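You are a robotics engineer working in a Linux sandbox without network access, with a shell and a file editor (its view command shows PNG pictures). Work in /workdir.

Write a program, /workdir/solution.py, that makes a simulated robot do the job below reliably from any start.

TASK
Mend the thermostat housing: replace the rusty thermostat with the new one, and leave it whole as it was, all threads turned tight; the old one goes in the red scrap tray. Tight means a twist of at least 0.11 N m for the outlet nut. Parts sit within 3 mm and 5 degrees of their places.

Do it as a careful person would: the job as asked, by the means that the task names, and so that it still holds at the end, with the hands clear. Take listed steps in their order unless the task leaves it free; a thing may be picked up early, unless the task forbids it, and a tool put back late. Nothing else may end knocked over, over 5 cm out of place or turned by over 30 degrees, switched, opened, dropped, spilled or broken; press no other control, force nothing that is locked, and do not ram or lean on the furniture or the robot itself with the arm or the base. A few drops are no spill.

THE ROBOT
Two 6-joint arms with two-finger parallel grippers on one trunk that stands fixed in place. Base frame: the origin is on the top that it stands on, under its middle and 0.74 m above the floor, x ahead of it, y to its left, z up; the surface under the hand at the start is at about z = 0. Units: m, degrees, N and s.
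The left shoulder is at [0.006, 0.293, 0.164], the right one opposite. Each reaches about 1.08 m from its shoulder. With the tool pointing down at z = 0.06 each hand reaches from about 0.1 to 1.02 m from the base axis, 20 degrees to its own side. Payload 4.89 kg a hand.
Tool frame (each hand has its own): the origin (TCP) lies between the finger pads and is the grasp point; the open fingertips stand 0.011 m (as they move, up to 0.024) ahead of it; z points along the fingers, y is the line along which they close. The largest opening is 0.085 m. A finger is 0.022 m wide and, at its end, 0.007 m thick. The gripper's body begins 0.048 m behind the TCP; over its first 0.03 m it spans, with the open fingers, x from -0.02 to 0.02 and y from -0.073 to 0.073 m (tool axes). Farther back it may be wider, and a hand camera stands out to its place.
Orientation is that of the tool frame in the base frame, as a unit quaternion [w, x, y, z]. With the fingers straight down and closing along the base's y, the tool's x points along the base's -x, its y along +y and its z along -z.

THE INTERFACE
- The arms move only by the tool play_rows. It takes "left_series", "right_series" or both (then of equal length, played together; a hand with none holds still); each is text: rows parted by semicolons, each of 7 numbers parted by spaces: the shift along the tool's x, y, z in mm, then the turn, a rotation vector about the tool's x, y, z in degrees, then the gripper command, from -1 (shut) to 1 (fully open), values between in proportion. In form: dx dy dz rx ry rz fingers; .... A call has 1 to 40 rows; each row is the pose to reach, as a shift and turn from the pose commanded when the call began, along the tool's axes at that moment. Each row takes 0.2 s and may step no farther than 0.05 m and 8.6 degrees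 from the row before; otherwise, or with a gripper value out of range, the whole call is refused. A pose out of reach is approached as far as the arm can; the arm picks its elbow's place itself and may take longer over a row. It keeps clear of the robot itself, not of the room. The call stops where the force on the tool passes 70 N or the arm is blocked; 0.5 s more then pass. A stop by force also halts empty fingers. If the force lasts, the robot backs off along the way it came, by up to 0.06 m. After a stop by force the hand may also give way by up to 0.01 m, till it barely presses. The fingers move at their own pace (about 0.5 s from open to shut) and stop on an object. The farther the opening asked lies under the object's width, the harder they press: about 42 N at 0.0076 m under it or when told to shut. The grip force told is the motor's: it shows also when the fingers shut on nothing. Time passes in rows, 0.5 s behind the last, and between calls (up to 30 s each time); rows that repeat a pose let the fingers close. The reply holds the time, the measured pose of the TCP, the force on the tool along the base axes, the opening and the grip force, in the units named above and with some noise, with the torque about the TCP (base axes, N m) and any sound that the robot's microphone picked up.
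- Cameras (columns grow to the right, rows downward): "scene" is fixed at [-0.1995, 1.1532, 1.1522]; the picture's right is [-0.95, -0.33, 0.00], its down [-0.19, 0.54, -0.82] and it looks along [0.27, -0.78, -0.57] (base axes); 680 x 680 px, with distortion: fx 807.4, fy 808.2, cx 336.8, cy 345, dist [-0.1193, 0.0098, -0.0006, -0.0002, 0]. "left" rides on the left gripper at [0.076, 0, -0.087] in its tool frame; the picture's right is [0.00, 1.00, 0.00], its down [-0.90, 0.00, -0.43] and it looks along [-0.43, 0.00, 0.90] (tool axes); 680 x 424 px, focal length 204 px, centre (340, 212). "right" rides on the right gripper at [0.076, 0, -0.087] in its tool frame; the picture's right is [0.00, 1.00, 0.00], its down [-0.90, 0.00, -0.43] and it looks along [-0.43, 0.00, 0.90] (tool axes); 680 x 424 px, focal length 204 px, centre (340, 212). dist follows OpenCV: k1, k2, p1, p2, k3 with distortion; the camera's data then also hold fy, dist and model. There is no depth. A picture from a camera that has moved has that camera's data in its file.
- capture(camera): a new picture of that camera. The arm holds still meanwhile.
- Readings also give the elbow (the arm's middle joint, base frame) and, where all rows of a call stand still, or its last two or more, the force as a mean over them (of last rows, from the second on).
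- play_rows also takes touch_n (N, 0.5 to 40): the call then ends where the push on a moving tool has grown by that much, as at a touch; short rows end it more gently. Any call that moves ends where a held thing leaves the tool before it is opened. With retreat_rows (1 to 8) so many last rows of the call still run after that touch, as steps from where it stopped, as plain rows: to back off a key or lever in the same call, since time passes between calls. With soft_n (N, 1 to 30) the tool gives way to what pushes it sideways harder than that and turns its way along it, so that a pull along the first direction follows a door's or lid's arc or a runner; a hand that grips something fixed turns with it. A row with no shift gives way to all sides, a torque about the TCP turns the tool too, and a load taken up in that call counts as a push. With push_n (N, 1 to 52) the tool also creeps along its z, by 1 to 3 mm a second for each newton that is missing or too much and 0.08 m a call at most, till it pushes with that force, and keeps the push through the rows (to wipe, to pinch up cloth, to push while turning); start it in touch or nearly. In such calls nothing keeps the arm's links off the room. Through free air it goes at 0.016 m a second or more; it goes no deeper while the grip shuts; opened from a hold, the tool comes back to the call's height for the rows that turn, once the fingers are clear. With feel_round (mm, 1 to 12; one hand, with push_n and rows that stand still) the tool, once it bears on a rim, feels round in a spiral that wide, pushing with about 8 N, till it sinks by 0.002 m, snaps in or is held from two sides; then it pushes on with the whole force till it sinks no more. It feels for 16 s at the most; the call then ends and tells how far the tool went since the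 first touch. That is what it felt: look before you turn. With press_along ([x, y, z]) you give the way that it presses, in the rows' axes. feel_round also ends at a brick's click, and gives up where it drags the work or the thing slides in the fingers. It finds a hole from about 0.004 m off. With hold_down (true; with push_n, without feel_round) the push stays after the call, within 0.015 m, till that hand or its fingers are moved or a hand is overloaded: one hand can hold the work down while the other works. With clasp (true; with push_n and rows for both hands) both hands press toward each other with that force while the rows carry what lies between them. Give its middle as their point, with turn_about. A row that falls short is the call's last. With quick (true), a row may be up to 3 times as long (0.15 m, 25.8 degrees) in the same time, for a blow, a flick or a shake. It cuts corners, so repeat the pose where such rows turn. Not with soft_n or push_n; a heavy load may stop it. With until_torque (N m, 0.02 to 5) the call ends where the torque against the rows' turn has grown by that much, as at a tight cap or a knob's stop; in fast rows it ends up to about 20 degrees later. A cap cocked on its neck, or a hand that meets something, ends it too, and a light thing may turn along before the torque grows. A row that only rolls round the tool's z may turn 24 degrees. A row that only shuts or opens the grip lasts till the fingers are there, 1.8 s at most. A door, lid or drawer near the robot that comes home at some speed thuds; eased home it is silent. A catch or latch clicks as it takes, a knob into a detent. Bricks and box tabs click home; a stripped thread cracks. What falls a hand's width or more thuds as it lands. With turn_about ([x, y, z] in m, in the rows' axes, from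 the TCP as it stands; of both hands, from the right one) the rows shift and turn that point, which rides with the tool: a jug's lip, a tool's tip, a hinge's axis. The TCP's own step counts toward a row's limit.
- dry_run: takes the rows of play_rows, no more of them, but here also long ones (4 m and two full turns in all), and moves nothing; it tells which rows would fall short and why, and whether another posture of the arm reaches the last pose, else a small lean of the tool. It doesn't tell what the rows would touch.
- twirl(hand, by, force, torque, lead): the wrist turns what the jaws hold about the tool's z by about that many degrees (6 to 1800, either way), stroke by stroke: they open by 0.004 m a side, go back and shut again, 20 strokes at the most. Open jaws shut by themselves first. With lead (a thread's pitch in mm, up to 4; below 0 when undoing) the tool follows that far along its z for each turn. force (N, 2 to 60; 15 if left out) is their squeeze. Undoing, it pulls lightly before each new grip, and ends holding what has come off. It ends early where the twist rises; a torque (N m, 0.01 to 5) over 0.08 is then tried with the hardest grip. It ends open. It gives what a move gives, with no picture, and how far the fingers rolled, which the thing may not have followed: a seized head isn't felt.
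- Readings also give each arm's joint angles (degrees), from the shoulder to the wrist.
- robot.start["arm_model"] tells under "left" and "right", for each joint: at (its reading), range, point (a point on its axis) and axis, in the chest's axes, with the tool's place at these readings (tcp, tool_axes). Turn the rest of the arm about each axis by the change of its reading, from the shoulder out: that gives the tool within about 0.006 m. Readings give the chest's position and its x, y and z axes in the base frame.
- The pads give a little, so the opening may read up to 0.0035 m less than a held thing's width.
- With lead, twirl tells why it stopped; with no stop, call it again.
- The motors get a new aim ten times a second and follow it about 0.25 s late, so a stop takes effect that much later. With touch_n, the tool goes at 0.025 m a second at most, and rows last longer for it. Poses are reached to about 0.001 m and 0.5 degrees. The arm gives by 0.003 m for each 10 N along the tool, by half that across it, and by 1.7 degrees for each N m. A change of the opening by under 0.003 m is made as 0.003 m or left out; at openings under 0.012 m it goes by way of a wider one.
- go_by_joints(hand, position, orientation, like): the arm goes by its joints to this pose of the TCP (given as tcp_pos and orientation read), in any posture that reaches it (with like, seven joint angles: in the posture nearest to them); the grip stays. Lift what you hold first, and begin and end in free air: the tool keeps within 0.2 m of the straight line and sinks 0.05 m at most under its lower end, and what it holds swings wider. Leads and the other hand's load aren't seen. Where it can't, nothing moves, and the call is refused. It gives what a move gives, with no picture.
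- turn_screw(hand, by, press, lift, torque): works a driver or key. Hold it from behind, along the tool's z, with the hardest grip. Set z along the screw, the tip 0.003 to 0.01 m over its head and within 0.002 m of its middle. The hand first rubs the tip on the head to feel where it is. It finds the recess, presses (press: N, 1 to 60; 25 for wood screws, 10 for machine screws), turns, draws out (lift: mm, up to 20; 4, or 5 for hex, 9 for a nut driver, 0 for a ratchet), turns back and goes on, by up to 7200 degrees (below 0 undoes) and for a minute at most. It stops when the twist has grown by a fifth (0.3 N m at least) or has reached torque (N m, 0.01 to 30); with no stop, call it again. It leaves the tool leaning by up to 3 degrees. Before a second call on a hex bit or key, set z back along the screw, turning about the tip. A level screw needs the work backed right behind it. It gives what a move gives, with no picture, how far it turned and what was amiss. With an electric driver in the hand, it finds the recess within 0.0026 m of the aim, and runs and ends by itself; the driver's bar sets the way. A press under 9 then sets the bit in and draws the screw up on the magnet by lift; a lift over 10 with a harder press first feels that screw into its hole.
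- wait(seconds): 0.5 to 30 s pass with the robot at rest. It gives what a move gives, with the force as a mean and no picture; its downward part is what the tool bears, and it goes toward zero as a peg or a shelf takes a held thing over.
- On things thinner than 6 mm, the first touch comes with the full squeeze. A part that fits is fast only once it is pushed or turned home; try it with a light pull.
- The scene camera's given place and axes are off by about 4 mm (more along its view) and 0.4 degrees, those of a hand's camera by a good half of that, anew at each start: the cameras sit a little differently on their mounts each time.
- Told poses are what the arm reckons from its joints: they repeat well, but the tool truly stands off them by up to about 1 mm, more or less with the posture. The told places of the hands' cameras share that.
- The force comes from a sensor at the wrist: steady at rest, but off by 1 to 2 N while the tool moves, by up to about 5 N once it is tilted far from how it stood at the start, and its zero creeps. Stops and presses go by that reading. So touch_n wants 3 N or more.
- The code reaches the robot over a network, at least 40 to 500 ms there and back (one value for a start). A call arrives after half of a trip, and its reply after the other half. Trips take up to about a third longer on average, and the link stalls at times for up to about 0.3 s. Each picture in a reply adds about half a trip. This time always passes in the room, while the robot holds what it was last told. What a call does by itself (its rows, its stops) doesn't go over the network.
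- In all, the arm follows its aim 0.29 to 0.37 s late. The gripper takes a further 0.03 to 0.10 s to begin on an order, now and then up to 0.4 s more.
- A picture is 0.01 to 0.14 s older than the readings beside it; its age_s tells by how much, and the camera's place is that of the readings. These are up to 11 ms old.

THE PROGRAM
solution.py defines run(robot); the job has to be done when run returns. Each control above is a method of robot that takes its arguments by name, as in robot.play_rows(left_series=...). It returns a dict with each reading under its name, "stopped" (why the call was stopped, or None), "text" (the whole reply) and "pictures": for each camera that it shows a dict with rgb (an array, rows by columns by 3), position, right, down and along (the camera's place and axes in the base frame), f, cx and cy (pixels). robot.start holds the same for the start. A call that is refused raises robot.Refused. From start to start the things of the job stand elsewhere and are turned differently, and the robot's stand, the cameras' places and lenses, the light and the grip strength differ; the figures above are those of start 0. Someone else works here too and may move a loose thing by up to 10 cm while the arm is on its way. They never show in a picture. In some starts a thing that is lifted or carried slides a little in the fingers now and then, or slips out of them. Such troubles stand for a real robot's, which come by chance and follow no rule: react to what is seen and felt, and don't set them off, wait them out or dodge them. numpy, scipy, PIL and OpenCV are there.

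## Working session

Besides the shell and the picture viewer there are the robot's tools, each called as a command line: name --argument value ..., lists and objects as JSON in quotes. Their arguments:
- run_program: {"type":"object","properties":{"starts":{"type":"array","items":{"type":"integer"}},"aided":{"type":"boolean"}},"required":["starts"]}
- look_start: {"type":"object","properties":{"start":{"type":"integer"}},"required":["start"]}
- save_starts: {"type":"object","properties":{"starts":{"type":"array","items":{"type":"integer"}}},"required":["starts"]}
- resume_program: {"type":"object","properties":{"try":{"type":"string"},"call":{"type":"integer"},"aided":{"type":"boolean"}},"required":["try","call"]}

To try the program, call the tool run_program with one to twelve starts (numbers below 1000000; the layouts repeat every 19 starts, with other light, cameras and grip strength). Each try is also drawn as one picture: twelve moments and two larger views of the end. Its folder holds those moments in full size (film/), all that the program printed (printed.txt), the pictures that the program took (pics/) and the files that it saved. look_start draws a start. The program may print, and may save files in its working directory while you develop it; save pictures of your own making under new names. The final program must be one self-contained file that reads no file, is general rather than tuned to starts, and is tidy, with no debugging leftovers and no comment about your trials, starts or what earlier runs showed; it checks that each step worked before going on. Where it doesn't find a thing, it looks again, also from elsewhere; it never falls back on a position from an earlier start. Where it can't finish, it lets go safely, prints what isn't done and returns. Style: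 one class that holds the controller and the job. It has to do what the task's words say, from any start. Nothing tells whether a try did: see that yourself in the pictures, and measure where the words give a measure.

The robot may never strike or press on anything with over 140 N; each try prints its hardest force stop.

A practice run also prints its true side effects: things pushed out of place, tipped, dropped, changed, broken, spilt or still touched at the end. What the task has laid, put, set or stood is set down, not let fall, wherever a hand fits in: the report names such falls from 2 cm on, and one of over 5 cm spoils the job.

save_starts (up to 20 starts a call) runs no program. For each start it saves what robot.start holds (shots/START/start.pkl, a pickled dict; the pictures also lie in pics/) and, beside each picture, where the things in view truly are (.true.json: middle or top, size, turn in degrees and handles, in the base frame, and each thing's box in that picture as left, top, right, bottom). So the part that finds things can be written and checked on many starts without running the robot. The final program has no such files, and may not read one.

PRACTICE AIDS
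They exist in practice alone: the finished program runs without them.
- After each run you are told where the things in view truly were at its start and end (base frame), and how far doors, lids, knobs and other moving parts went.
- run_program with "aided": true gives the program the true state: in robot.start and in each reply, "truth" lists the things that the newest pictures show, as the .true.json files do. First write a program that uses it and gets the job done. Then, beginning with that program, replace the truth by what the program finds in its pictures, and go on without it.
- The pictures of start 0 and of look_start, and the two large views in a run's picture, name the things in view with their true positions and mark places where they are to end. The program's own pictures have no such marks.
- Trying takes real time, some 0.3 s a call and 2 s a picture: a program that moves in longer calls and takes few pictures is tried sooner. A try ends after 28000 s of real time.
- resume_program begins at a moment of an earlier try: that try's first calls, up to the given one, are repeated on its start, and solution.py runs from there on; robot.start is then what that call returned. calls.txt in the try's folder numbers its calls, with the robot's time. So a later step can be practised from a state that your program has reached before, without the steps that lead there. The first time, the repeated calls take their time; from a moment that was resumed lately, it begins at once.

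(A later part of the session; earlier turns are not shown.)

```bash
cd /workdir; sed -n 1,420p dev/main.py
```

```text
"""Mend the thermostat housing: swap the rusty thermostat for the new one.

The left hand does the work and its camera does the looking. Parts are modelled as a few convex
solids whose edges are fitted to the pictures. Poses are 4 x 4 matrices in the base frame; a
part's origin is the middle of its foot. A stance is the tool's (x, y, z, yaw, lean): with yaw
and lean 0 the fingers point down and close along y. Units: m, degrees, N.
"""
from itertools import product
from types import SimpleNamespace

import cv2
import numpy as np
from numpy.linalg import inv, norm
from scipy import ndimage
from scipy.optimize import least_squares
from scipy.spatial import ConvexHull
from scipy.spatial.transform import Rotation

UP = np.array([0.0, 0.0, 1.0])
RISE = np.array([0.0, 0.0, 1.0, 0.0, 0.0])
OPEN, SHUT = 0.085, 0.0
YAW_RANGE = (-205, 135)
SHOULDER_HEIGHT, UPPER_ARM, FOREARM = 0.164, 0.425, 0.392

# The housing, in its own frame: the origin lies on the bench under the thermostat's seat.
STUDS = np.array([[-0.024, 0.053, 0.0], [0.056, 0.0, 0.0], [-0.024, -0.053, 0.0]])
THERMOSTAT_SEAT, GASKET_SEAT, NUT_SEAT = 0.037, 0.068, 0.080
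LEAD, THREAD = 0.00125 / 360, 2160
TIGHT_ENOUGH, TIGHT = 0.13, 0.24

# Colours against the grey bench, as (least hue, greatest hue, least saturation).
RED, RUST, BRASS, BLUE = (-15, 15, 0.18), (15, 29, 0.3), (34, 58, 0.42), (205, 235, 0.16)

# The plan of the bench in front of the robot.
CELL = 0.004
PLAN = np.mgrid[-0.1:0.8:CELL, -0.6:0.7:CELL, 0:1][..., 0].transpose(1, 2, 0)
MIDDLE = PLAN[norm(PLAN - (0.3, 0.05, 0), axis=2) < 0.3]

# The stances from which the bench is surveyed, and their shifts for a second and third look.
LOOKOUTS = np.array([[0.45, 0.32, 0.35, 0, -25.5], [0.69, 0.12, 0.38, -90, 0],
                     [0.59, 0.06, 0.36, 0, -25.5], [0.43, -0.18, 0.35, 0, -25.5]])
SHIFTS = (-0.15, -0.07), (0.05, 0.09)


def frame(position=(0, 0, 0), yaw=0.0, tilt=0.0, roll=0.0):
    pose = np.eye(4)
    pose[:3, :3] = Rotation.from_euler("ZYZ", [yaw, tilt, roll], degrees=True).as_matrix()
    pose[:3, 3] = position
    return pose


def placed(pose, points):
    return np.asarray(points) @ pose[:3, :3].T + pose[:3, 3]


def yaw_of(pose):
    return (np.degrees(np.arctan2(-pose[0, 1], pose[1, 1])) + 215) % 360 - 215


def tilt_of(pose):
    return np.degrees(np.arccos(np.clip(pose[2, 2], -1, 1)))


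def tool(stance):
    return frame(stance[:3], stance[3], 180 - stance[4])


def stance_of(pose):
    return np.r_[pose[:3, 3], yaw_of(pose), np.degrees(np.arctan2(-pose[2, 0], -pose[2, 2]))]


def between(stances, count):
    """So many stances on each leg of the way through the given ones."""
    return np.vstack([np.linspace(a, b, count + 1)[1:] for a, b in zip(stances, stances[1:])])


def fingertip(opening):
    """How far the fingertips stand ahead of the TCP."""
    return 0.0242 - 0.0132 * (opening / OPEN) ** 3


def block(xs, ys, zs):
    return np.array(list(product(xs, ys, zs)), float)


def turned(*profile, sides=24, about=((0, 0, 0),)):
    """The corners of a round or many-sided shape, from its (radius, height) pairs."""
    angles = np.arange(sides) * 2 * np.pi / sides
    corners = [[r * np.cos(a), r * np.sin(a), z] for r, z in profile for a in angles]
    return np.vstack([np.add(corners, middle) for middle in about])


def shape(solids, lines=(), spacing=0.003):
    """Convex solids and closed lines; an edge sample is a point, a way and two face normals."""
    def samples(a, b, one, other):
        count = max(1, round(norm(b - a) / spacing))
        return [[a + (b - a) * (i + 0.5) / count, (b - a) / norm(b - a), one, other]
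                for i in range(count)]

    edges, planes = [], []
    for corners in solids:
        hull = ConvexHull(corners)
        normals = hull.equations[:, :3]
        planes.append(np.unique(hull.equations.round(6), axis=0))
        for (face, k), other in np.ndenumerate(hull.neighbors):
            if face < other and normals[face] @ normals[other] < 0.9999:
                ends = corners[np.delete(hull.simplices[face], k)]
                edges += samples(*ends, normals[face], normals[other])
    for line in lines:
        for a, b in zip(line, np.roll(line, 1, axis=0)):
            edges += samples(a, b, UP, -UP)
    corners = np.vstack(solids)
    return dict(solids=solids, planes=planes, edges=np.array(edges), corners=corners,
                height=corners[:, 2].max(), radius=norm(corners[:, :2], axis=1).max())


def make_part(name, colour, form, **handling):
    """A part's handling: grasp is the fingertips' place on it, rests are the (tilt, roll) that it
    can fall over to, sections the (radius, height) to take it by when it lies top up or top down.
    """
    usual = dict(symmetry=360, rests=(), least_score=0.42, pose=None, seat=None, hold=None,
                 fell=False, failed=[])
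    return SimpleNamespace(name=name, colour=colour, **form, **{**usual, **handling})


def make_nut(name):
    form = shape([turned((0.0085, 0), (0.0085, 0.002)),
                  turned((0.0075, 0.002), (0.0075, 0.012), sides=6)],
                 [turned((0.0042, 0.012)), turned((0.0042, 0))], spacing=0.0014)
    return make_part(name, None, form, symmetry=60, grasp=(0, 0, 0.0038), width=0.013,
                     opening=0.023, grasp_yaws=range(0, 360, 60), undone=0.0,
                     rests=((180, 0), (96, 0), (100, 30)), sections=[(0.0085, 0.001)] * 2)


def make_thermostat(name, colour):
    bridge = np.vstack([block((-half, half), (-0.006, 0.006), [z])
                        for half, z in ((0.0155, 0.0365), (0.0128, 0.0505))])
    form = shape([turned((0.012, 0), (0.012, 0.03)), turned((0.0256, 0.0305), (0.0256, 0.0317)),
                  turned((0.0175, 0.0317), (0.016, 0.0365)), bridge], spacing=0.002)
    return make_part(name, colour, form, symmetry=180, grasp=(0, 0, 0.0388), width=0.012,
                     opening=0.026, grasp_yaws=(0, 180),
                     rests=tuple(product((66, 126), (0, 45, 90, 135))),
                     sections=[(0.0256, 0.0305), (0.015, 0.014)])


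def make_outlet():
    form = shape([turned((0.0134, 0.003), (0.0134, 0.012), about=STUDS),
                  turned((0.027, 0.012), (0.027, 0.027), (0.016, 0.045)),
                  turned((0.0162, 0.045), (0.0162, 0.079))], [turned((0.0131, 0.079))])
    return make_part("outlet", None, form, grasp=(0, 0, 0.043), width=0.0335, opening=0.06,
                     grasp_yaws=(0, -45, 45))


def make_gasket():
    form = shape([turned((0.0134, 0), (0.0134, 0.003), about=STUDS),
                  block((-0.0555, -0.037), (-0.011, 0.011), (0, 0.003)),
                  block((-0.0585, -0.0555), (-0.011, 0.011), (0, 0.017))])
    return make_part("gasket", BLUE, form, grasp=(-0.057, 0, 0.006), width=0.003, opening=0.016,
                     grasp_yaws=(-90, 90), loose=False)


def make_tray():
    box = block((-0.07, 0.07), (-0.05, 0.05), (0, 0.028))
    form = shape([box], [box[[1, 3, 7, 5]]], spacing=0.005)
    return make_part("scrap tray", RED, form, symmetry=180, least_score=0.55)


def housing_solids():
    return [block((-0.04, 0.06), (-0.11, 0.11), (0, 0.025)),
            block((-0.008, 0.032), (-0.122, 0.122), (0, 0.056)),
            block((-0.062, 0), (-0.03, -0.01), (0, 0.05)),
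            turned((0.0134, 0), (0.0134, GASKET_SEAT), about=STUDS),
            *(turned((0.005, 0), (0.005, 0.09), about=[stud]) for stud in STUDS)]


def finger_solids(opening):
    """The palm, the pads and the finger links in the tool frame, as clouds of points."""
    tip, half = fingertip(opening), opening / 2
    pad = block((-0.011, 0.011), (half, half + 0.014), (tip, tip - 0.044))
    knuckle = block((-0.018, 0, 0.018), (half, half + 0.017, half + 0.034), [tip - 0.044])
    root = block((-0.018, 0, 0.018), (0.01, 0.04, 0.066 + opening / 10), [-0.068])
    link = np.vstack(np.linspace(knuckle, root, 4))
    palm = block((-0.02, 0, 0.02), (-0.04, -0.02, 0, 0.02, 0.04), (-0.048, -0.1))
    return [palm, pad, link, pad * [1, -1, 1], link * [1, -1, 1]]


HAND = np.vstack([block(np.linspace(-0.055, 0.1, 9), (-0.018, 0.018), (-0.083, -0.11)),
                  turned((0.04, -0.105), (0.04, -0.14), (0.045, -0.18), sides=12)])
LINK = turned((0.02, -0.055), (0.05, -0.025), sides=6)


def cells(points):
    index = np.rint((np.asarray(points)[..., :2] - PLAN[0, 0, :2]) / CELL).astype(int)
    return tuple(np.moveaxis(np.clip(index, 0, np.array(PLAN.shape[:2]) - 1), -1, 0))


def depths(heights, points):
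    """How far points lie under the heights of a plan."""
    return heights[cells(points)] - points[:, 2]


def disc(radius):
    return cv2.getStructuringElement(cv2.MORPH_ELLIPSE, (2 * round(radius / CELL) + 1,) * 2)


def distances(point):
    """How far each cell of the plan lies from a point."""
    return norm(PLAN[..., :2] - np.asarray(point)[:2], axis=-1)


def peaks(values, least):
    return (values == ndimage.maximum_filter(values, 7)) & (values > least)


def without(part, clutter):
    """The clutter less a part on the bench; a trace of it remains, as do broader things."""
    gaps = distances(placed(part.pose, UP * part.height / 2)) - 1.2 * part.radius
    broad = cv2.morphologyEx(clutter, cv2.MORPH_OPEN, disc(1.2 * part.radius + 0.014))
    return np.float32(np.select([gaps < 0, gaps < 0.016], [0.001, broad], clutter))


def paint(image, pixels, value):
    hull = cv2.convexHull(np.rint(np.clip(pixels, -4000, 4000)).astype(np.int32))
    cv2.fillConvexPoly(image, hull, float(value))


def sample(image, pixels):
    """The image's values at any array of (column, row) places; 0 outside it."""
    count = pixels.size // 2
    table = np.resize(pixels.astype(np.float32), (count // 500 + 1, 500, 2))
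    values = cv2.remap(image, table, None, cv2.INTER_LINEAR).reshape(-1, *image.shape[2:])
    return values[:count].reshape(*pixels.shape[:-1], *image.shape[2:])


def nudge(amounts):
    """The pose for a shift and a rotation vector in radians."""
    pose = frame(amounts[:3])
    pose[:3, :3] = Rotation.from_rotvec(amounts[3:]).as_matrix()
    return pose


class ThermostatJob:
    """The controller and the job. A step that goes wrong raises RuntimeError and is redone."""

    def __init__(self, robot):
        self.robot, self.state = robot, robot.start
        self.hand = self.aim = self.opening = None
        self.bases = [np.array(robot.start["arm_model"][side]["point"][0][:2])
                      for side in ("left", "right")]
        self.mount, self.bench_colour = np.eye(4), None
        self.views, self.first_views, self.close_views = [], [], []
        self.clutter, self.heights = None, np.full(PLAN.shape[:2], 0.27)
        self.housing = self.load = None
        self.release_lean = 0.0
        self.nuts = [make_nut(f"{side} nut") for side in ("left", "far", "right")]
        self.old = make_thermostat("rusty thermostat", RUST)
        self.new = make_thermostat("new thermostat", BRASS)
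        self.outlet, self.gasket, self.tray = make_outlet(), make_gasket(), make_tray()

    # ---- Moving ----

    def use(self, hand):
        self.hand = hand
        self.aim, self.opening = self.measured(), self.reading("gripper_width")

    def reading(self, name):
        return self.state[f"{self.hand}_{name}"]

    def measured(self):
        pose = frame(self.reading("tcp_pos"))
        pose[:3, :3] = Rotation.from_quat(np.roll(self.reading("orientation"), -1)).as_matrix()
        return pose

    @property
    def stance(self):
        return stance_of(self.aim)

    def series(self, path):
        rows, last = [], np.zeros(3)
        for stance, opening in path:
            step = inv(self.aim) @ tool(stance)
            turn = Rotation.from_matrix(step[:3, :3]).as_rotvec(degrees=True)
            last = turn * (1 - 360 / norm(turn)) if norm(turn - last) > 180 else turn
            numbers = *step[:3, 3] * 1000, *last, min(1, 2 * opening / OPEN - 1)
            rows.append(" ".join(f"{number:.3f}" for number in numbers))
        return {f"{self.hand}_series": "; ".join(rows)}

    def play(self, path, **options):
        """Play (stance, opening) rows; True if they ended at the touch or torque asked for."""
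        self.state = self.robot.play_rows(**self.series(path), **options)
        stopped, measured = self.state["stopped"] or "", self.measured()
        self.aim, self.opening = tool(path[-1][0]), path[-1][1]
        if "measured one" in stopped or "feel_round" in options:
            self.aim = measured
        elif stopped or "push_n" in options:
            self.aim[2, 3] = measured[2, 3]
        if self.load and self.reading("gripper_width") < 0.4 * self.load.width:
            lost, self.load = self.load, None
            lost.pose, lost.fell = frame((measured @ lost.hold)[:3, 3] * [1, 1, 0]), True
            raise RuntimeError(f"the {lost.name} slipped out of the fingers")
        if stopped and "asked" not in stopped and "feel_round" not in options:
            raise RuntimeError(stopped)
        if norm(measured[:3, 3] - self.aim[:3, 3]) > 0.012:
            self.aim = measured
            raise RuntimeError("the arm fell short of its aim")
        return bool(stopped)

    def go(self, stance, opening=None):
        """A straight, eased move through free air."""
        opening = self.opening if opening is None else opening
        limits = np.array([0.024 if self.load else 0.045, 8.0])
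        way = stance - self.stance
        count = int(np.ceil(1.5 * max(*[norm(way[:3]), norm(way[3:])] / limits, 0.1)))
        legs = -(-count // 28)
        for end in np.linspace(self.stance, stance, legs + 1)[1:]:
            start, s = self.stance, np.r_[np.linspace(0, 1, -(-count // legs) + 1)[1:], 1]
            self.play([(start + (end - start) * k, opening) for k in s * s * (3 - 2 * s)])
        error = inv(self.aim) @ self.measured()
        error = np.r_[error[:3, 3], Rotation.from_matrix(error[:3, :3]).as_rotvec()]
        self.aim = self.aim @ nudge(error * (1.0 if norm(error[:3]) > 0.0012 else 0.4))

    def settle(self, stance):
        """Go to a stance, and again while the hand is still a little off it."""
        for _ in range(3):
            error = stance_of(self.measured()) - stance
            if norm(error[:3]) > 0.0008 or norm(error[3:]) > 1:
                self.go(stance)

    def routes(self, stance, opening):
        """Ways to a stance over whatever stands there: straight, and upright by the middle."""
        here, widths = self.stance, np.unique(np.linspace(self.opening, opening, 4))
        detour = [[*here[:4], 0], [0.4, 0.05, 0, here[3], 0], [0.4, 0.05, 0, stance[3], 0],
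                  [*stance[:4], 0]]
        for via in ([], detour[1:3], detour):
            corners = np.array([here, *via, stance])
            for leg in (corners[i:i + 2] for i in range(len(corners) - 1)):
                height = max(self.lowest(*case) for case in product(np.linspace(*leg, 50), widths))
                leg[:, 2] = np.maximum(leg[:, 2], height)
            yield [*corners, stance]

    def in_reach(self, route):
        """Whether the arm can follow a route without stretching its elbow quite straight."""
        path = [(stance, self.opening) for stance in between([self.stance, *route], 40 // len(route))]
        return (all(norm(np.subtract(*self.arm(stance)[[2, 4]])) < 0.807 for stance, _ in path)
                and "every row is in reach" in self.robot.dry_run(**self.series(path))["text"])

    def reachable(self, stance, opening):
        return (YAW_RANGE[0] <= stance[3] <= YAW_RANGE[1]
                and any(map(self.in_reach, self.routes(stance, opening))))

    def fly(self, stance, opening):
        """Go to a stance by the first way that the arm can follow, else as near as it gets."""
        for route in self.routes(stance, opening):
            if self.in_reach(route):
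                break
        if route[0][2] > self.stance[2] + 0.002:
            self.go(route[0])
        for corner in route[1:-1]:
            self.go(corner, opening)
        if route[-2][2] > stance[2]:
            self.go(stance)

    def creep(self, height, force=4):
        """Go straight up or down to a height, slowly; True if a touch came first."""
        start = self.stance
        count = int(np.clip(np.ceil(abs(height - start[2]) / 0.0025), 1, 40))
        path = np.linspace(start, start + RISE * (height - start[2]), count + 1)[1:]
        return self.play([(stance, self.opening) for stance in path], touch_n=force)

    def press(self, force, **options):
        self.play([(self.stance, self.opening)] * 2, push_n=force, **options)

    def grip(self, opening):
        self.play([(self.stance, opening)] * 2)
        return self.reading("gripper_width")

    def resistance(self, shift):
        """The force with which the thing in the fingers holds against a small shift."""
        start = self.stance
        self.play([(start + np.r_[shift, 0, 0], SHUT)] * 3)
        pulled = np.array(self.reading("ft_force"))
        self.play([(start, SHUT)] * 3)
        return (self.reading("ft_force") - pulled) @ shift / norm(shift)

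    def twist(self, stance):
        """Step to a stance; gives the torque about the vertical against a clockwise turn."""
        self.play([(stance, self.opening)] * 4)
        return self.reading("moment")[2]

    def arm(self, stance):
        """The left arm's three wrist joints, its elbow and its shoulder in a stance."""
        pose, shoulder = tool(stance), np.r_[self.bases[0], SHOULDER_HEIGHT]
        wrist = placed(pose, -0.242 * UP)
        x, y, _ = wrist - shoulder
        heading = np.arctan2(y, x) + np.arcsin(min(1, 0.134 / np.hypot(x, y)))
        left = np.array([-np.sin(heading), np.cos(heading), 0])
        back = np.cross(left, pose[:3, 2])
        bend = wrist + 0.1 * back / norm(back)
        span = bend + 0.134 * left - shoulder
        along = (UPPER_ARM ** 2 - FOREARM ** 2 + span @ span) / (2 * norm(span))
        across = np.sqrt(max(0, UPPER_ARM ** 2 - along ** 2))
        elbow = shoulder + (along * span + across * np.cross(span, left)) / norm(span)
        return np.array([wrist, bend, shoulder + span, elbow, shoulder])

    def body(self, stance, opening):
        """Points on the hand, its camera and its load, and on the underside of the arm."""
        pose = tool(stance)
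        hand = [*finger_solids(opening), HAND]
        if self.load:
            hand.append(placed(self.load.hold, self.load.corners))
        joints = self.arm(stance)
        underside = np.linspace(joints[:3], joints[1:4], 12)[:, :, None] + LINK
        return np.vstack([placed(pose, np.vstack(hand)), underside.reshape(-1, 3)])

    def lowest(self, stance, opening):
        """The least height of the TCP at which the body clears the things on the bench."""
        return stance[2] + depths(self.heights, self.body(stance, opening)).max()

    # ---- Seeing ----
```

```bash
cd /workdir; sed -n 420,820p dev/main.py
```

```text
    def look(self):
        picture = self.robot.capture(camera=self.hand)["pictures"][self.hand]
        camera = frame(picture["position"])
        camera[:3, :3] = np.column_stack([picture[axis] for axis in ("right", "down", "along")])
        rgb = picture["rgb"].astype(np.float32)
        view = SimpleNamespace(camera=camera, f=picture["f"],
                               centre=np.array([picture["cx"], picture["cy"]]) - 0.5,
                               image=cv2.GaussianBlur(rgb, (0, 0), 0.7),
                               clear=np.ones(rgb.shape[:2], np.float32))
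        blocking = finger_solids(self.reading("gripper_width"))
        if self.load:
            blocking.append(placed(self.load.hold, self.load.corners))
        for corners in blocking:
            paint(view.clear, self.project(view, placed(self.measured(), corners)), 0)
        view.clear = cv2.erode(view.clear, np.ones((5, 5)))
        level = cv2.GaussianBlur(rgb.mean(2), (0, 0), 3)[..., None] + 25
        gx, gy = (cv2.Sobel(view.image, -1, *way) / 8 / level for way in ((1, 0), (0, 1)))
        xx, yy, xy = (gx * gx).mean(2), (gy * gy).mean(2), (gx * gy).mean(2)
        grain = np.dstack([xx - yy, 2 * xy]) * (view.clear / (xx + yy + 0.02 ** 2))[..., None]
        view.grain = cv2.GaussianBlur(grain, (0, 0), 0.45)
        return view

    def project(self, view, points, mount=None):
        seen = placed(inv(view.camera @ (self.mount if mount is None else mount)), points)
        return seen[..., :2] / np.maximum(seen[..., 2:], 0.001) * view.f + view.centre

    def hsv(self, view):
        return cv2.split(cv2.cvtColor(view.image / self.bench_colour, cv2.COLOR_RGB2HSV))

    def coloured(self, view, colour):
        hue, saturation, value = self.hsv(view)
        fits = (hue - colour[0]) % 360 <= colour[1] - colour[0]
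        return np.float32(fits & (saturation >= colour[2]) & (value > 0.45))

    def ceiling(self, view):
        """For each pixel, the greatest height of what it shows: 0 for the bench, 1 if unknown."""
        hue, tint, shade = self.hsv(view)
        plain = (norm(cv2.blur(view.grain, (3, 3)), axis=2) < 0.4) & (tint < 0.22) & (shade < 1.9)
        labels = ndimage.label(ndimage.binary_opening(plain * view.clear, np.ones((3, 3))))[0]
        seen = sample(np.float32(labels), np.rint(self.project(view, MIDDLE)))
        ceiling = np.float32(np.where((hue < BRASS[1]) & (tint > 0.24), 0.052, 1))
        ceiling[(self.coloured(view, RED) > 0) & (tint > 0.24)] = 0.028
        for corners in self.known_solids():
            paint(ceiling, self.project(view, corners), 0.028)
        ceiling[view.clear == 0] = 1
        ceiling[labels == 1 + np.argmax(np.bincount(seen.astype(int), minlength=2)[1:])] = 0
        return ceiling

    def outline(self, part, view, pose):
        """The part's edges that a view should show: points, their pixels and the ways across."""
        eye = (inv(pose) @ view.camera @ self.mount)[:3, 3]
        points, ways, one, other = part.edges.transpose(1, 0, 2)
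        front = [((eye - points) * normal).sum(1) > 0 for normal in (one, other)]
        shown = (front[0] != front[1]) | (front[0] & ((one * other).sum(1) < 0.7))
        points, ways = points[shown], ways[shown]
        pixels = self.project(view, placed(pose, points))
        shown = sample(view.clear, pixels) > 0.5
        for planes in part.planes:
            slope = (eye - points) @ planes[:, :3].T + 1e-12
            cut = -(points @ planes[:, :3].T + planes[:, 3] + 0.0002) / slope
            shown &= np.where(slope < 0, cut, 0).max(1) >= np.where(slope > 0, cut, 1).min(1)
        along = self.project(view, placed(pose, points + 0.0001 * ways)) - pixels
        across = along[:, ::-1] * [1, -1] / (norm(along, axis=1, keepdims=True) + 1e-12)
        return points[shown], pixels[shown], across[shown]

    def search(self, part, views, poses, shifts, detail=80):
        """(score, pose) for each pose at its best shift, best first; a perfect match scores 1."""
        results = []
        for pose in poses:
            scores = 0
            for view in views:
                points, _, across = self.outline(part, view, pose)
                every = len(points) // detail + 1
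                (x, y), points = across[::every].T, placed(pose, points[::every])
                grain = sample(view.grain, self.project(view, points + shifts[:, None]))
                agreement = grain[..., 0] @ (x * x - y * y) + grain[..., 1] @ (2 * x * y)
                scores = scores + agreement / max(len(points), 25) / len(views)
            results.append((scores.max(), frame(shifts[scores.argmax()]) @ pose))
        return sorted(results, key=lambda result: -result[0])

    def match(self, part, view, pose, reach):
        """For each edge point: the nearest edge in the picture, the way across and a weight."""
        points, pixels, across = self.outline(part, view, pose)
        steps = np.arange(-reach - 0.5, reach + 0.51, 0.25)
        profile = sample(view.image, pixels[:, None] + across[:, None] * steps[:, None])
        profile /= profile.mean((1, 2), keepdims=True) + 25
        slope, steps = norm(profile[:, 4:] - profile[:, :-4], axis=2), steps[2:-2]
        slope *= slope == ndimage.maximum_filter1d(slope, 3, mode="constant", cval=9)
        best = np.argmax(np.sqrt(slope) * np.exp(-0.5 * (steps / reach) ** 2), axis=1)
        weights = np.clip(slope[np.arange(len(best)), best] / 0.08 - 0.2, 0, 1)
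        return points, pixels + across * steps[best, None], across * weights[:, None]

    def misfit(self, views, matches, pose, scale, mount=None):
        """How many pixels each matched edge lies off, with the far ones damped."""
        gaps = np.hstack([((self.project(view, placed(pose, points), mount) - pixels) * across).sum(1)
                          for view, (points, pixels, across) in zip(views, matches)])
        return np.sign(gaps) * scale * np.sqrt(np.log1p((gaps / scale) ** 2))

    def refine(self, part, views, pose, tilts=True):
        """Draw a pose onto the edges in the views; gives (score, pose)."""
        middle = frame(placed(pose, UP * part.height / 2))
        start, amounts = inv(middle) @ pose, np.zeros(6)
        leeway = np.array([0.005, 0.005, 0.003, 0.06 * tilts, 0.06 * tilts, 0.15])
        for reach in (3, 2, 1.5, 1.5):
            matches = [self.match(part, view, pose, reach) for view in views]
            amounts = least_squares(lambda x: np.r_[x, self.misfit(
                views, matches, middle @ nudge(x * leeway) @ start, reach / 4)],
                amounts, max_nfev=12).x
            pose = middle @ nudge(amounts * leeway) @ start
        return self.search(part, views, [pose], np.zeros((1, 3)), detail=1000)[0]

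    def recognise(self, part, views, guess):
        """The part's pose if the views show it near a point: upright, perched or fallen over."""
        cases = [(guess + UP * lift, 0, 0)
                 for lift in np.arange(0, 0.03 if guess[2] > 0.03 else 0.001, 0.004)]
        if part.rests and guess[2] < 0.03:
            blobs = PLAN[peaks(self.blobs(part, views), 0.08 * len(views)) & (distances(guess) < 0.04)]
            for blob in sorted(blobs, key=lambda blob: norm(blob - guess))[:1]:
                cases += [(blob, *rest) for rest in ((0, 0), *part.rests)]
        best, best_pose = part.least_score + 0.08 * (len(views) == 1), None
        reach = 0.007 + 0.45 * part.radius
        span = np.arange(-reach, reach, 0.001 + 0.016 * part.radius)
        for place, tilt, roll in cases:
            handicap = 0.15 if tilt % 180 else 0  # a lying part's flanks mirror the bench
            if best > 0.5 and (place[2] > guess[2] + 0.01
                               or handicap and abs(best_pose[2, 2]) > 0.9):
                continue
            rest = frame(tilt=tilt, roll=roll)
            rest[:2, 3] = -placed(rest, UP * part.height / 2)[:2]
            rest[2, 3] = -placed(rest, part.corners)[:, 2].min() if tilt else 0
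            yaws = np.arange(0, 360 if handicap else part.symmetry,
                             np.clip(0.17 / part.radius, 4, 15))
            found = self.search(part, views, [frame(place, yaw) @ rest for yaw in yaws],
                                block(span, span, [0]))
            tilts = len(views) > 1 and (part.radius > 0.02 or handicap > 0)
            for _, pose in found[:3]:
                score, pose = self.refine(part, views, pose, tilts)
                resting = abs(placed(pose, part.corners)[:, 2].min() - 0.002) < 0.004
                if score + handicap > best and (resting or not tilt):
                    best, best_pose = score + handicap, pose
        return best_pose

    def blobs(self, part, views):
        """For each cell of the plan, how much some view shows a blob like the part there."""
        evidence, sigma = 0, (0.55 * part.radius + 0.004) / CELL
        for view in views:
            if part.colour:
                likeness, height = self.coloured(view, part.colour), part.height / 2
            else:
                likeness, height = (self.ceiling(view) > 0.1) & (self.hsv(view)[2] > 0.8), 0.008
            seen = sample(likeness * view.clear, self.project(view, PLAN + UP * height))
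            xx, xy, yy = (ndimage.gaussian_filter(seen, sigma, order) * sigma ** 2
                          for order in ((2, 0), (1, 1), (0, 2)))
            evidence = evidence + np.maximum(0, -(xx + yy) / 2 - np.hypot((xx - yy) / 2, xy))
        return evidence

    def suggest(self, part, views):
        """Places on the bench where the views show something like the part, likeliest first."""
        evidence = self.blobs(part, views)
        bench = np.zeros_like(evidence)
        paint(bench, np.argwhere(self.heights == 0)[:, ::-1], 1)
        possible = (bench > 0) & (self.clutter < part.height + 2 * part.radius + 0.06)
        if part.colour is None:  # bare metal counts only where there was none at first
            evidence -= ndimage.maximum_filter(self.blobs(part, self.first_views), 3)
            for nut in self.nuts:
                possible &= (distances(nut.pose[:, 3]) > 0.012) | (nut is part)
        possible &= peaks(evidence, 0.1)
        if part.pose is not None:
            evidence /= 1 + (distances(part.pose[:, 3]) / 0.2) ** 2
        return PLAN[possible][np.argsort(-evidence[possible])]

    def survey(self, shift=(0, 0)):
        """Look down from four places and work out how high things stand on the bench."""
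        self.views = []
        for stance in LOOKOUTS if self.stance[1] > 0.06 else LOOKOUTS[::-1]:
            self.fly(stance + np.r_[shift, 0, 0, 0], SHUT if self.load else OPEN)
            self.views.append(self.look())
        bench = np.vstack([sample(view.image, self.project(view, MIDDLE)) for view in self.views])
        self.bench_colour = np.median(bench, axis=0) + 1
        self.first_views = self.first_views or self.views
        self.chart(self.carve(self.views))

    def carve(self, views):
        """A column over the bench ends where some view sees past it to something lower."""
        clutter = np.full(PLAN.shape[:2], 0.27, np.float32)
        for view in views:
            headroom = 1 - self.ceiling(view)
            for height in np.r_[0:0.06:0.006, 0.06:0.27:0.015]:
                tall = clutter > height
                pixels = np.rint(self.project(view, PLAN[tall] + UP * height))
                free = 1 - sample(headroom, pixels) <= height
                clutter[tall] = np.where(free, height, clutter[tall])
        return clutter

    def known_solids(self):
        if self.housing is None:
            return []
        solids = [placed(self.housing, corners) for corners in housing_solids()]
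        if self.outlet.pose is self.outlet.seat:
            solids += [placed(self.outlet.pose, corners) for corners in self.outlet.solids]
        return solids

    def relief(self, clutter):
        """The heights of the clutter, the housing and the robot together."""
        heights = clutter.copy()
        for corners in self.known_solids():
            layer = np.zeros_like(heights)
            paint(layer, np.column_stack(cells(corners)[::-1]), corners[:, 2].max())
            heights = np.maximum(heights, layer)
        for middle, radius in ((self.bases[0], 0.085), (self.bases[1], 0.085), ((0, 0), 0.06)):
            heights[distances(middle) < radius] = 0.2
        return heights

    def chart(self, clutter):
        """Note the clutter, and the heights that the hand keeps above on its way."""
        heights = cv2.dilate(self.relief(clutter), disc(0.012))
        self.clutter, self.heights = clutter, 1.04 * heights + 0.004 * (heights > 0)

    def inspect(self, part, guess):
        """Look at a place closely from three sides; the part's pose if it is there."""
        views = self.close_views = []
        for yaw in sorted((50, -45, -140), reverse=bool(self.stance[3] > -45)):
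            for lean in (0, -25, 25):
                stance = stance_of(tool(np.r_[guess + UP * part.height, yaw, lean])
                                   @ frame(-UP * (0.045 + part.radius / 2)))
                extra = max(0, self.lowest(stance, OPEN) - stance[2])
                if extra < 0.09 and self.reachable(stance + RISE * extra, OPEN):
                    self.fly(stance + RISE * extra, OPEN)
                    views.append(self.look())
                    break
        return self.recognise(part, views, guess) if views else None

    def guesses(self, part):
        """Places to look for a part: where it was last, what surveys show like it, its seat."""
        nearby = []
        if part.pose is not None:
            seated = part.seat is not None and norm((part.pose - part.seat)[:2, 3]) < 0.03
            yield part.seat[:3, 3] if seated else part.pose[:3, 3] * [1, 1, 0]
            nearby = self.close_views
            self.survey()
        for shift in (None, *SHIFTS):
            if shift:
                self.survey(shift)
            yield from self.suggest(part, self.views + nearby)[:4]
            if part.seat is not None and part.hold is not None:
                yield part.seat[:3, 3]

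    def locate(self, part):
        for guess in self.guesses(part):
            pose = self.inspect(part, guess)
            if pose is not None and (part is not self.gasket or self.tab_shows(self.close_views, pose)):
                part.pose = pose
                return
        raise RuntimeError(f"the {part.name} isn't to be seen")

    def spot_housing(self):
        """The rough pose of the outlet on the housing, from the round mouth of its neck."""
        found = []
        mouth = turned((0.0131, 0), (0.0162, 0), sides=12)
        top = UP * (GASKET_SEAT + self.outlet.height)
        for view in self.views:
            pixels = self.project(view, PLAN[..., None, :] + top + mouth)
            x, y = np.moveaxis(pixels - self.project(view, PLAN[..., None, :] + top), -1, 0)
            grain = sample(cv2.GaussianBlur(view.grain, (0, 0), 1), pixels)
            score = ((grain[..., 0] * (x * x - y * y) + grain[..., 1] * 2 * x * y)
                     / (x * x + y * y + 1e-9)).mean(-1)
            likely, span = peaks(score, 0), (-0.002, 0, 0.002)
            for place in PLAN[likely][np.argsort(-score[likely])[:3]]:
                poses = [frame(place + UP * GASKET_SEAT, yaw) for yaw in range(-180, 180, 3)]
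                found += self.search(self.outlet, [view], poses, block(span, span, [0]))[:1]
        return max(found, key=lambda result: result[0])

    def calibrate(self, views, pose):
        """Solve for the outlet's pose and the camera's place on the hand together."""
        span, amounts = np.linspace(-0.014, 0.014, 29), np.zeros(9)
        poses = [self.search(self.outlet, [view], [pose], block(span, span, [0]))[0][1]
                 for view in views]
        poses = [self.refine(self.outlet, [view], seen, False)[1] for view, seen in zip(views, poses)]

        def unpack(x):
            return pose @ frame([0.02 * x[0], 0.02 * x[1], 0], 10 * x[2]), nudge(0.004 * x[3:])

        for scale in (5, 0.5, 0.4):
            matches = [self.match(self.outlet, view, seen, 1.5) for view, seen in zip(views, poses)]
            amounts = least_squares(lambda x: np.r_[x, self.misfit(
                views, matches, unpack(x)[0], scale, unpack(x)[1])], amounts, max_nfev=30).x
            solved, self.mount = unpack(amounts)
            poses = [solved] * len(views)
        return self.search(self.outlet, views, poses[:1], np.zeros((1, 3)), detail=1000)[0]

    def tab_shows(self, views, pose):
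        """Whether some view shows the blue tab that the gasket would have in this pose."""
        tab = placed(pose, block(np.linspace(-0.055, -0.043, 5), np.linspace(-0.008, 0.008, 5), [0.003]))
        return any(sample(self.coloured(view, BLUE), self.project(view, tab)).mean() > 0.5
                   for view in views)

    def gasket_clings(self):
        return self.tab_shows([self.look()], self.measured() @ self.outlet.hold)

    # ---- Handling ----

    def grasps(self, part):
        """Ways to take a part, each with its stance and a penalty that is 0 for its usual grasp.

        A fallen part is best taken across a round section, so that leaning the hand will raise
        it. In a tight corner any grasp will do to bring it out into the open.
        """
        x, y, z = part.pose[:3, 2]
        tilt, corners = tilt_of(part.pose), placed(part.pose, part.corners)
        if tilt < 30:
            holds = [(0, placed(part.pose, part.grasp) + 0.005 * UP, 0.005,
                      yaw_of(part.pose) + yaw, part.width) for yaw in part.grasp_yaws]
        else:
            radius, height = part.sections[int(z < 0)]
            holds = [(0, placed(part.pose, UP * height), 0.42 * radius,
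                      np.degrees(np.arctan2(y, x)) + yaw, 2 * radius)
                     for yaw in range(0, 360, 20 if z < -0.95 else 180)]
        for yaw in range(0, 360, 15) if part.rests else ():
            extent = np.ptp(corners @ frame(yaw=yaw)[:3, 1])
            holds.append((1, placed(part.pose, UP * part.height / 2), part.radius / 2, yaw, extent))
        for (makeshift, point, depth, yaw, width), lean, offset in product(
                holds, range(-45, 46, 15), (0, -0.007, 0.007)):
            turn = tool([0, 0, 0, yaw, lean])
            tip = point + depth * turn[:3, 2] + offset * frame(yaw=yaw)[:3, 0]
            floor = corners[:, 2].min() + 0.0015 if makeshift or tilt >= 30 else point[2] - depth
            tip[2] = max(tip[2], floor + 0.011 * abs(turn[2, 0]))
            aside, _, ahead = (tip - point) @ turn[:3, :3]
            penalty, release = 0.3 * makeshift + 15 * abs(offset) + 0.004 * abs(lean), lean
            if tilt >= 30 and not makeshift:
                way = 1 if frame(yaw=yaw)[:2, 0] @ (x, y) > 0 else -1
                release = np.clip(lean + way * tilt, -55, 45)
                penalty += 0.005 * (min(tilt, 70) - min(abs(release - lean), 70))
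            if abs(aside) < 0.009 and ahead > 0.001:
                turn[:3, 3] = tip - fingertip(width) * turn[:3, 2]
                yield SimpleNamespace(stance=stance_of(turn), width=width, penalty=penalty,
                                      opening=width + part.opening - part.width, release=release,
                                      leeway=0.0025 + 0.5 * width * makeshift,
                                      usual=tilt < 7 and not penalty)

    def choose_grasp(self, part):
        """The grasp within reach that best keeps off other things and hasn't just failed."""
        clutter = self.clutter
        if part.pose[2, 3] < 0.045 and norm((part.pose - part.seat)[:2, 3]) > 0.01:
            self.chart(without(part, clutter))
            clutter = without(part, self.carve(self.views + self.close_views))
        reliefs = [cv2.dilate(self.relief(clutter), disc(margin)) for margin in (0, 0.004, 0.008)]
        choices = []
        for grasp in self.grasps(part):
            half, tip = grasp.opening / 2, fingertip(grasp.opening)
            pads = placed(tool(grasp.stance), block(
                (-0.011, 0, 0.011), (-half - 0.008, -half, half, half + 0.008), (tip, tip - 0.02)))
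            body = self.body(grasp.stance, grasp.opening)
            body = body[placed(inv(tool(grasp.stance)), body)[:, 2] < 0]
            touching = np.array([depths(relief, pads) > 0 for relief in reliefs])
            cost = (grasp.penalty - 0.2 * grasp.usual + touching.any(1) @ (0.6, 0.4, 0.05) + 0.3 * touching.mean()
                    + sum(20 * max(0, depths(relief, body).max() + 0.004) for relief in reliefs)
                    + abs(grasp.stance[3] + 30) / 1e4
                    + sum(0.4 * np.cos(np.radians(grasp.stance[3] - yaw)) ** 8 for yaw in part.failed))
            if depths(reliefs[0], body).max() < 0:
                choices.append((cost, grasp))
        for _, grasp in sorted(choices, key=lambda choice: choice[0])[:80]:
            if self.reachable(grasp.stance, grasp.opening):
                return grasp
        raise RuntimeError(f"the hand can't get at the {part.name}")

    def pick_up(self, part):
        """Take a part and draw it up out of any seat; True if it is held in the usual way."""
        part.pose = part.pose.copy()
        self.chart(self.clutter)
        grasp = self.choose_grasp(part)
        stance, opening = grasp.stance, grasp.opening
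        top = max(placed(part.pose, part.corners)[:, 2].max() + fingertip(opening) + 0.008,
                  self.lowest(stance, opening))
        self.fly(stance + RISE * (top - stance[2]), opening)
        self.settle(stance + RISE * (top - stance[2]))
        if self.creep(stance[2]) and self.stance[2] > stance[2] + 0.003:
            part.failed.append(stance[3])
            raise RuntimeError(f"the fingers met something over the {part.name}")
        part.hold = inv(self.measured()) @ part.pose
        if abs(self.grip(SHUT) - grasp.width) > grasp.leeway:
            part.failed.append(stance[3])
            raise RuntimeError(f"the fingers missed the {part.name}")
        self.load, self.release_lean, part.failed = part, grasp.release, []
        if grasp.usual:  # the jaws centre the part, and square up all but the round outlet
            point = placed(part.hold, part.grasp) * [1, 0, 1]
            yaw = yaw_of(part.pose) - (yaw_of(self.measured()) if part is self.outlet else stance[3])
            part.hold = frame(point, tilt=180, roll=yaw) @ frame(-np.array(part.grasp))
        if self.creep(self.stance[2] + (0.036 if part.pose[2, 3] > 0.03 else 0.01), 35):
            raise RuntimeError(f"the {part.name} doesn't come up")
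        return grasp.usual

    def landing(self, place, yaw):
        """The stance in which the load, or else a fingertip, just touches down at a place."""
        part, turn = self.load, tool([0, 0, 0, yaw, self.release_lean])
        corners = np.vstack([placed(part.hold, part.corners), finger_solids(part.width)[1]])
        middle = placed(turn @ part.hold, UP * part.height / 2)
        return np.r_[place - [*middle[:2], placed(turn, corners)[:, 2].min()], yaw, self.release_lean]

    def free_spot(self):
        """A landing on bare bench, with room for the hand and a short, clear way there."""
```

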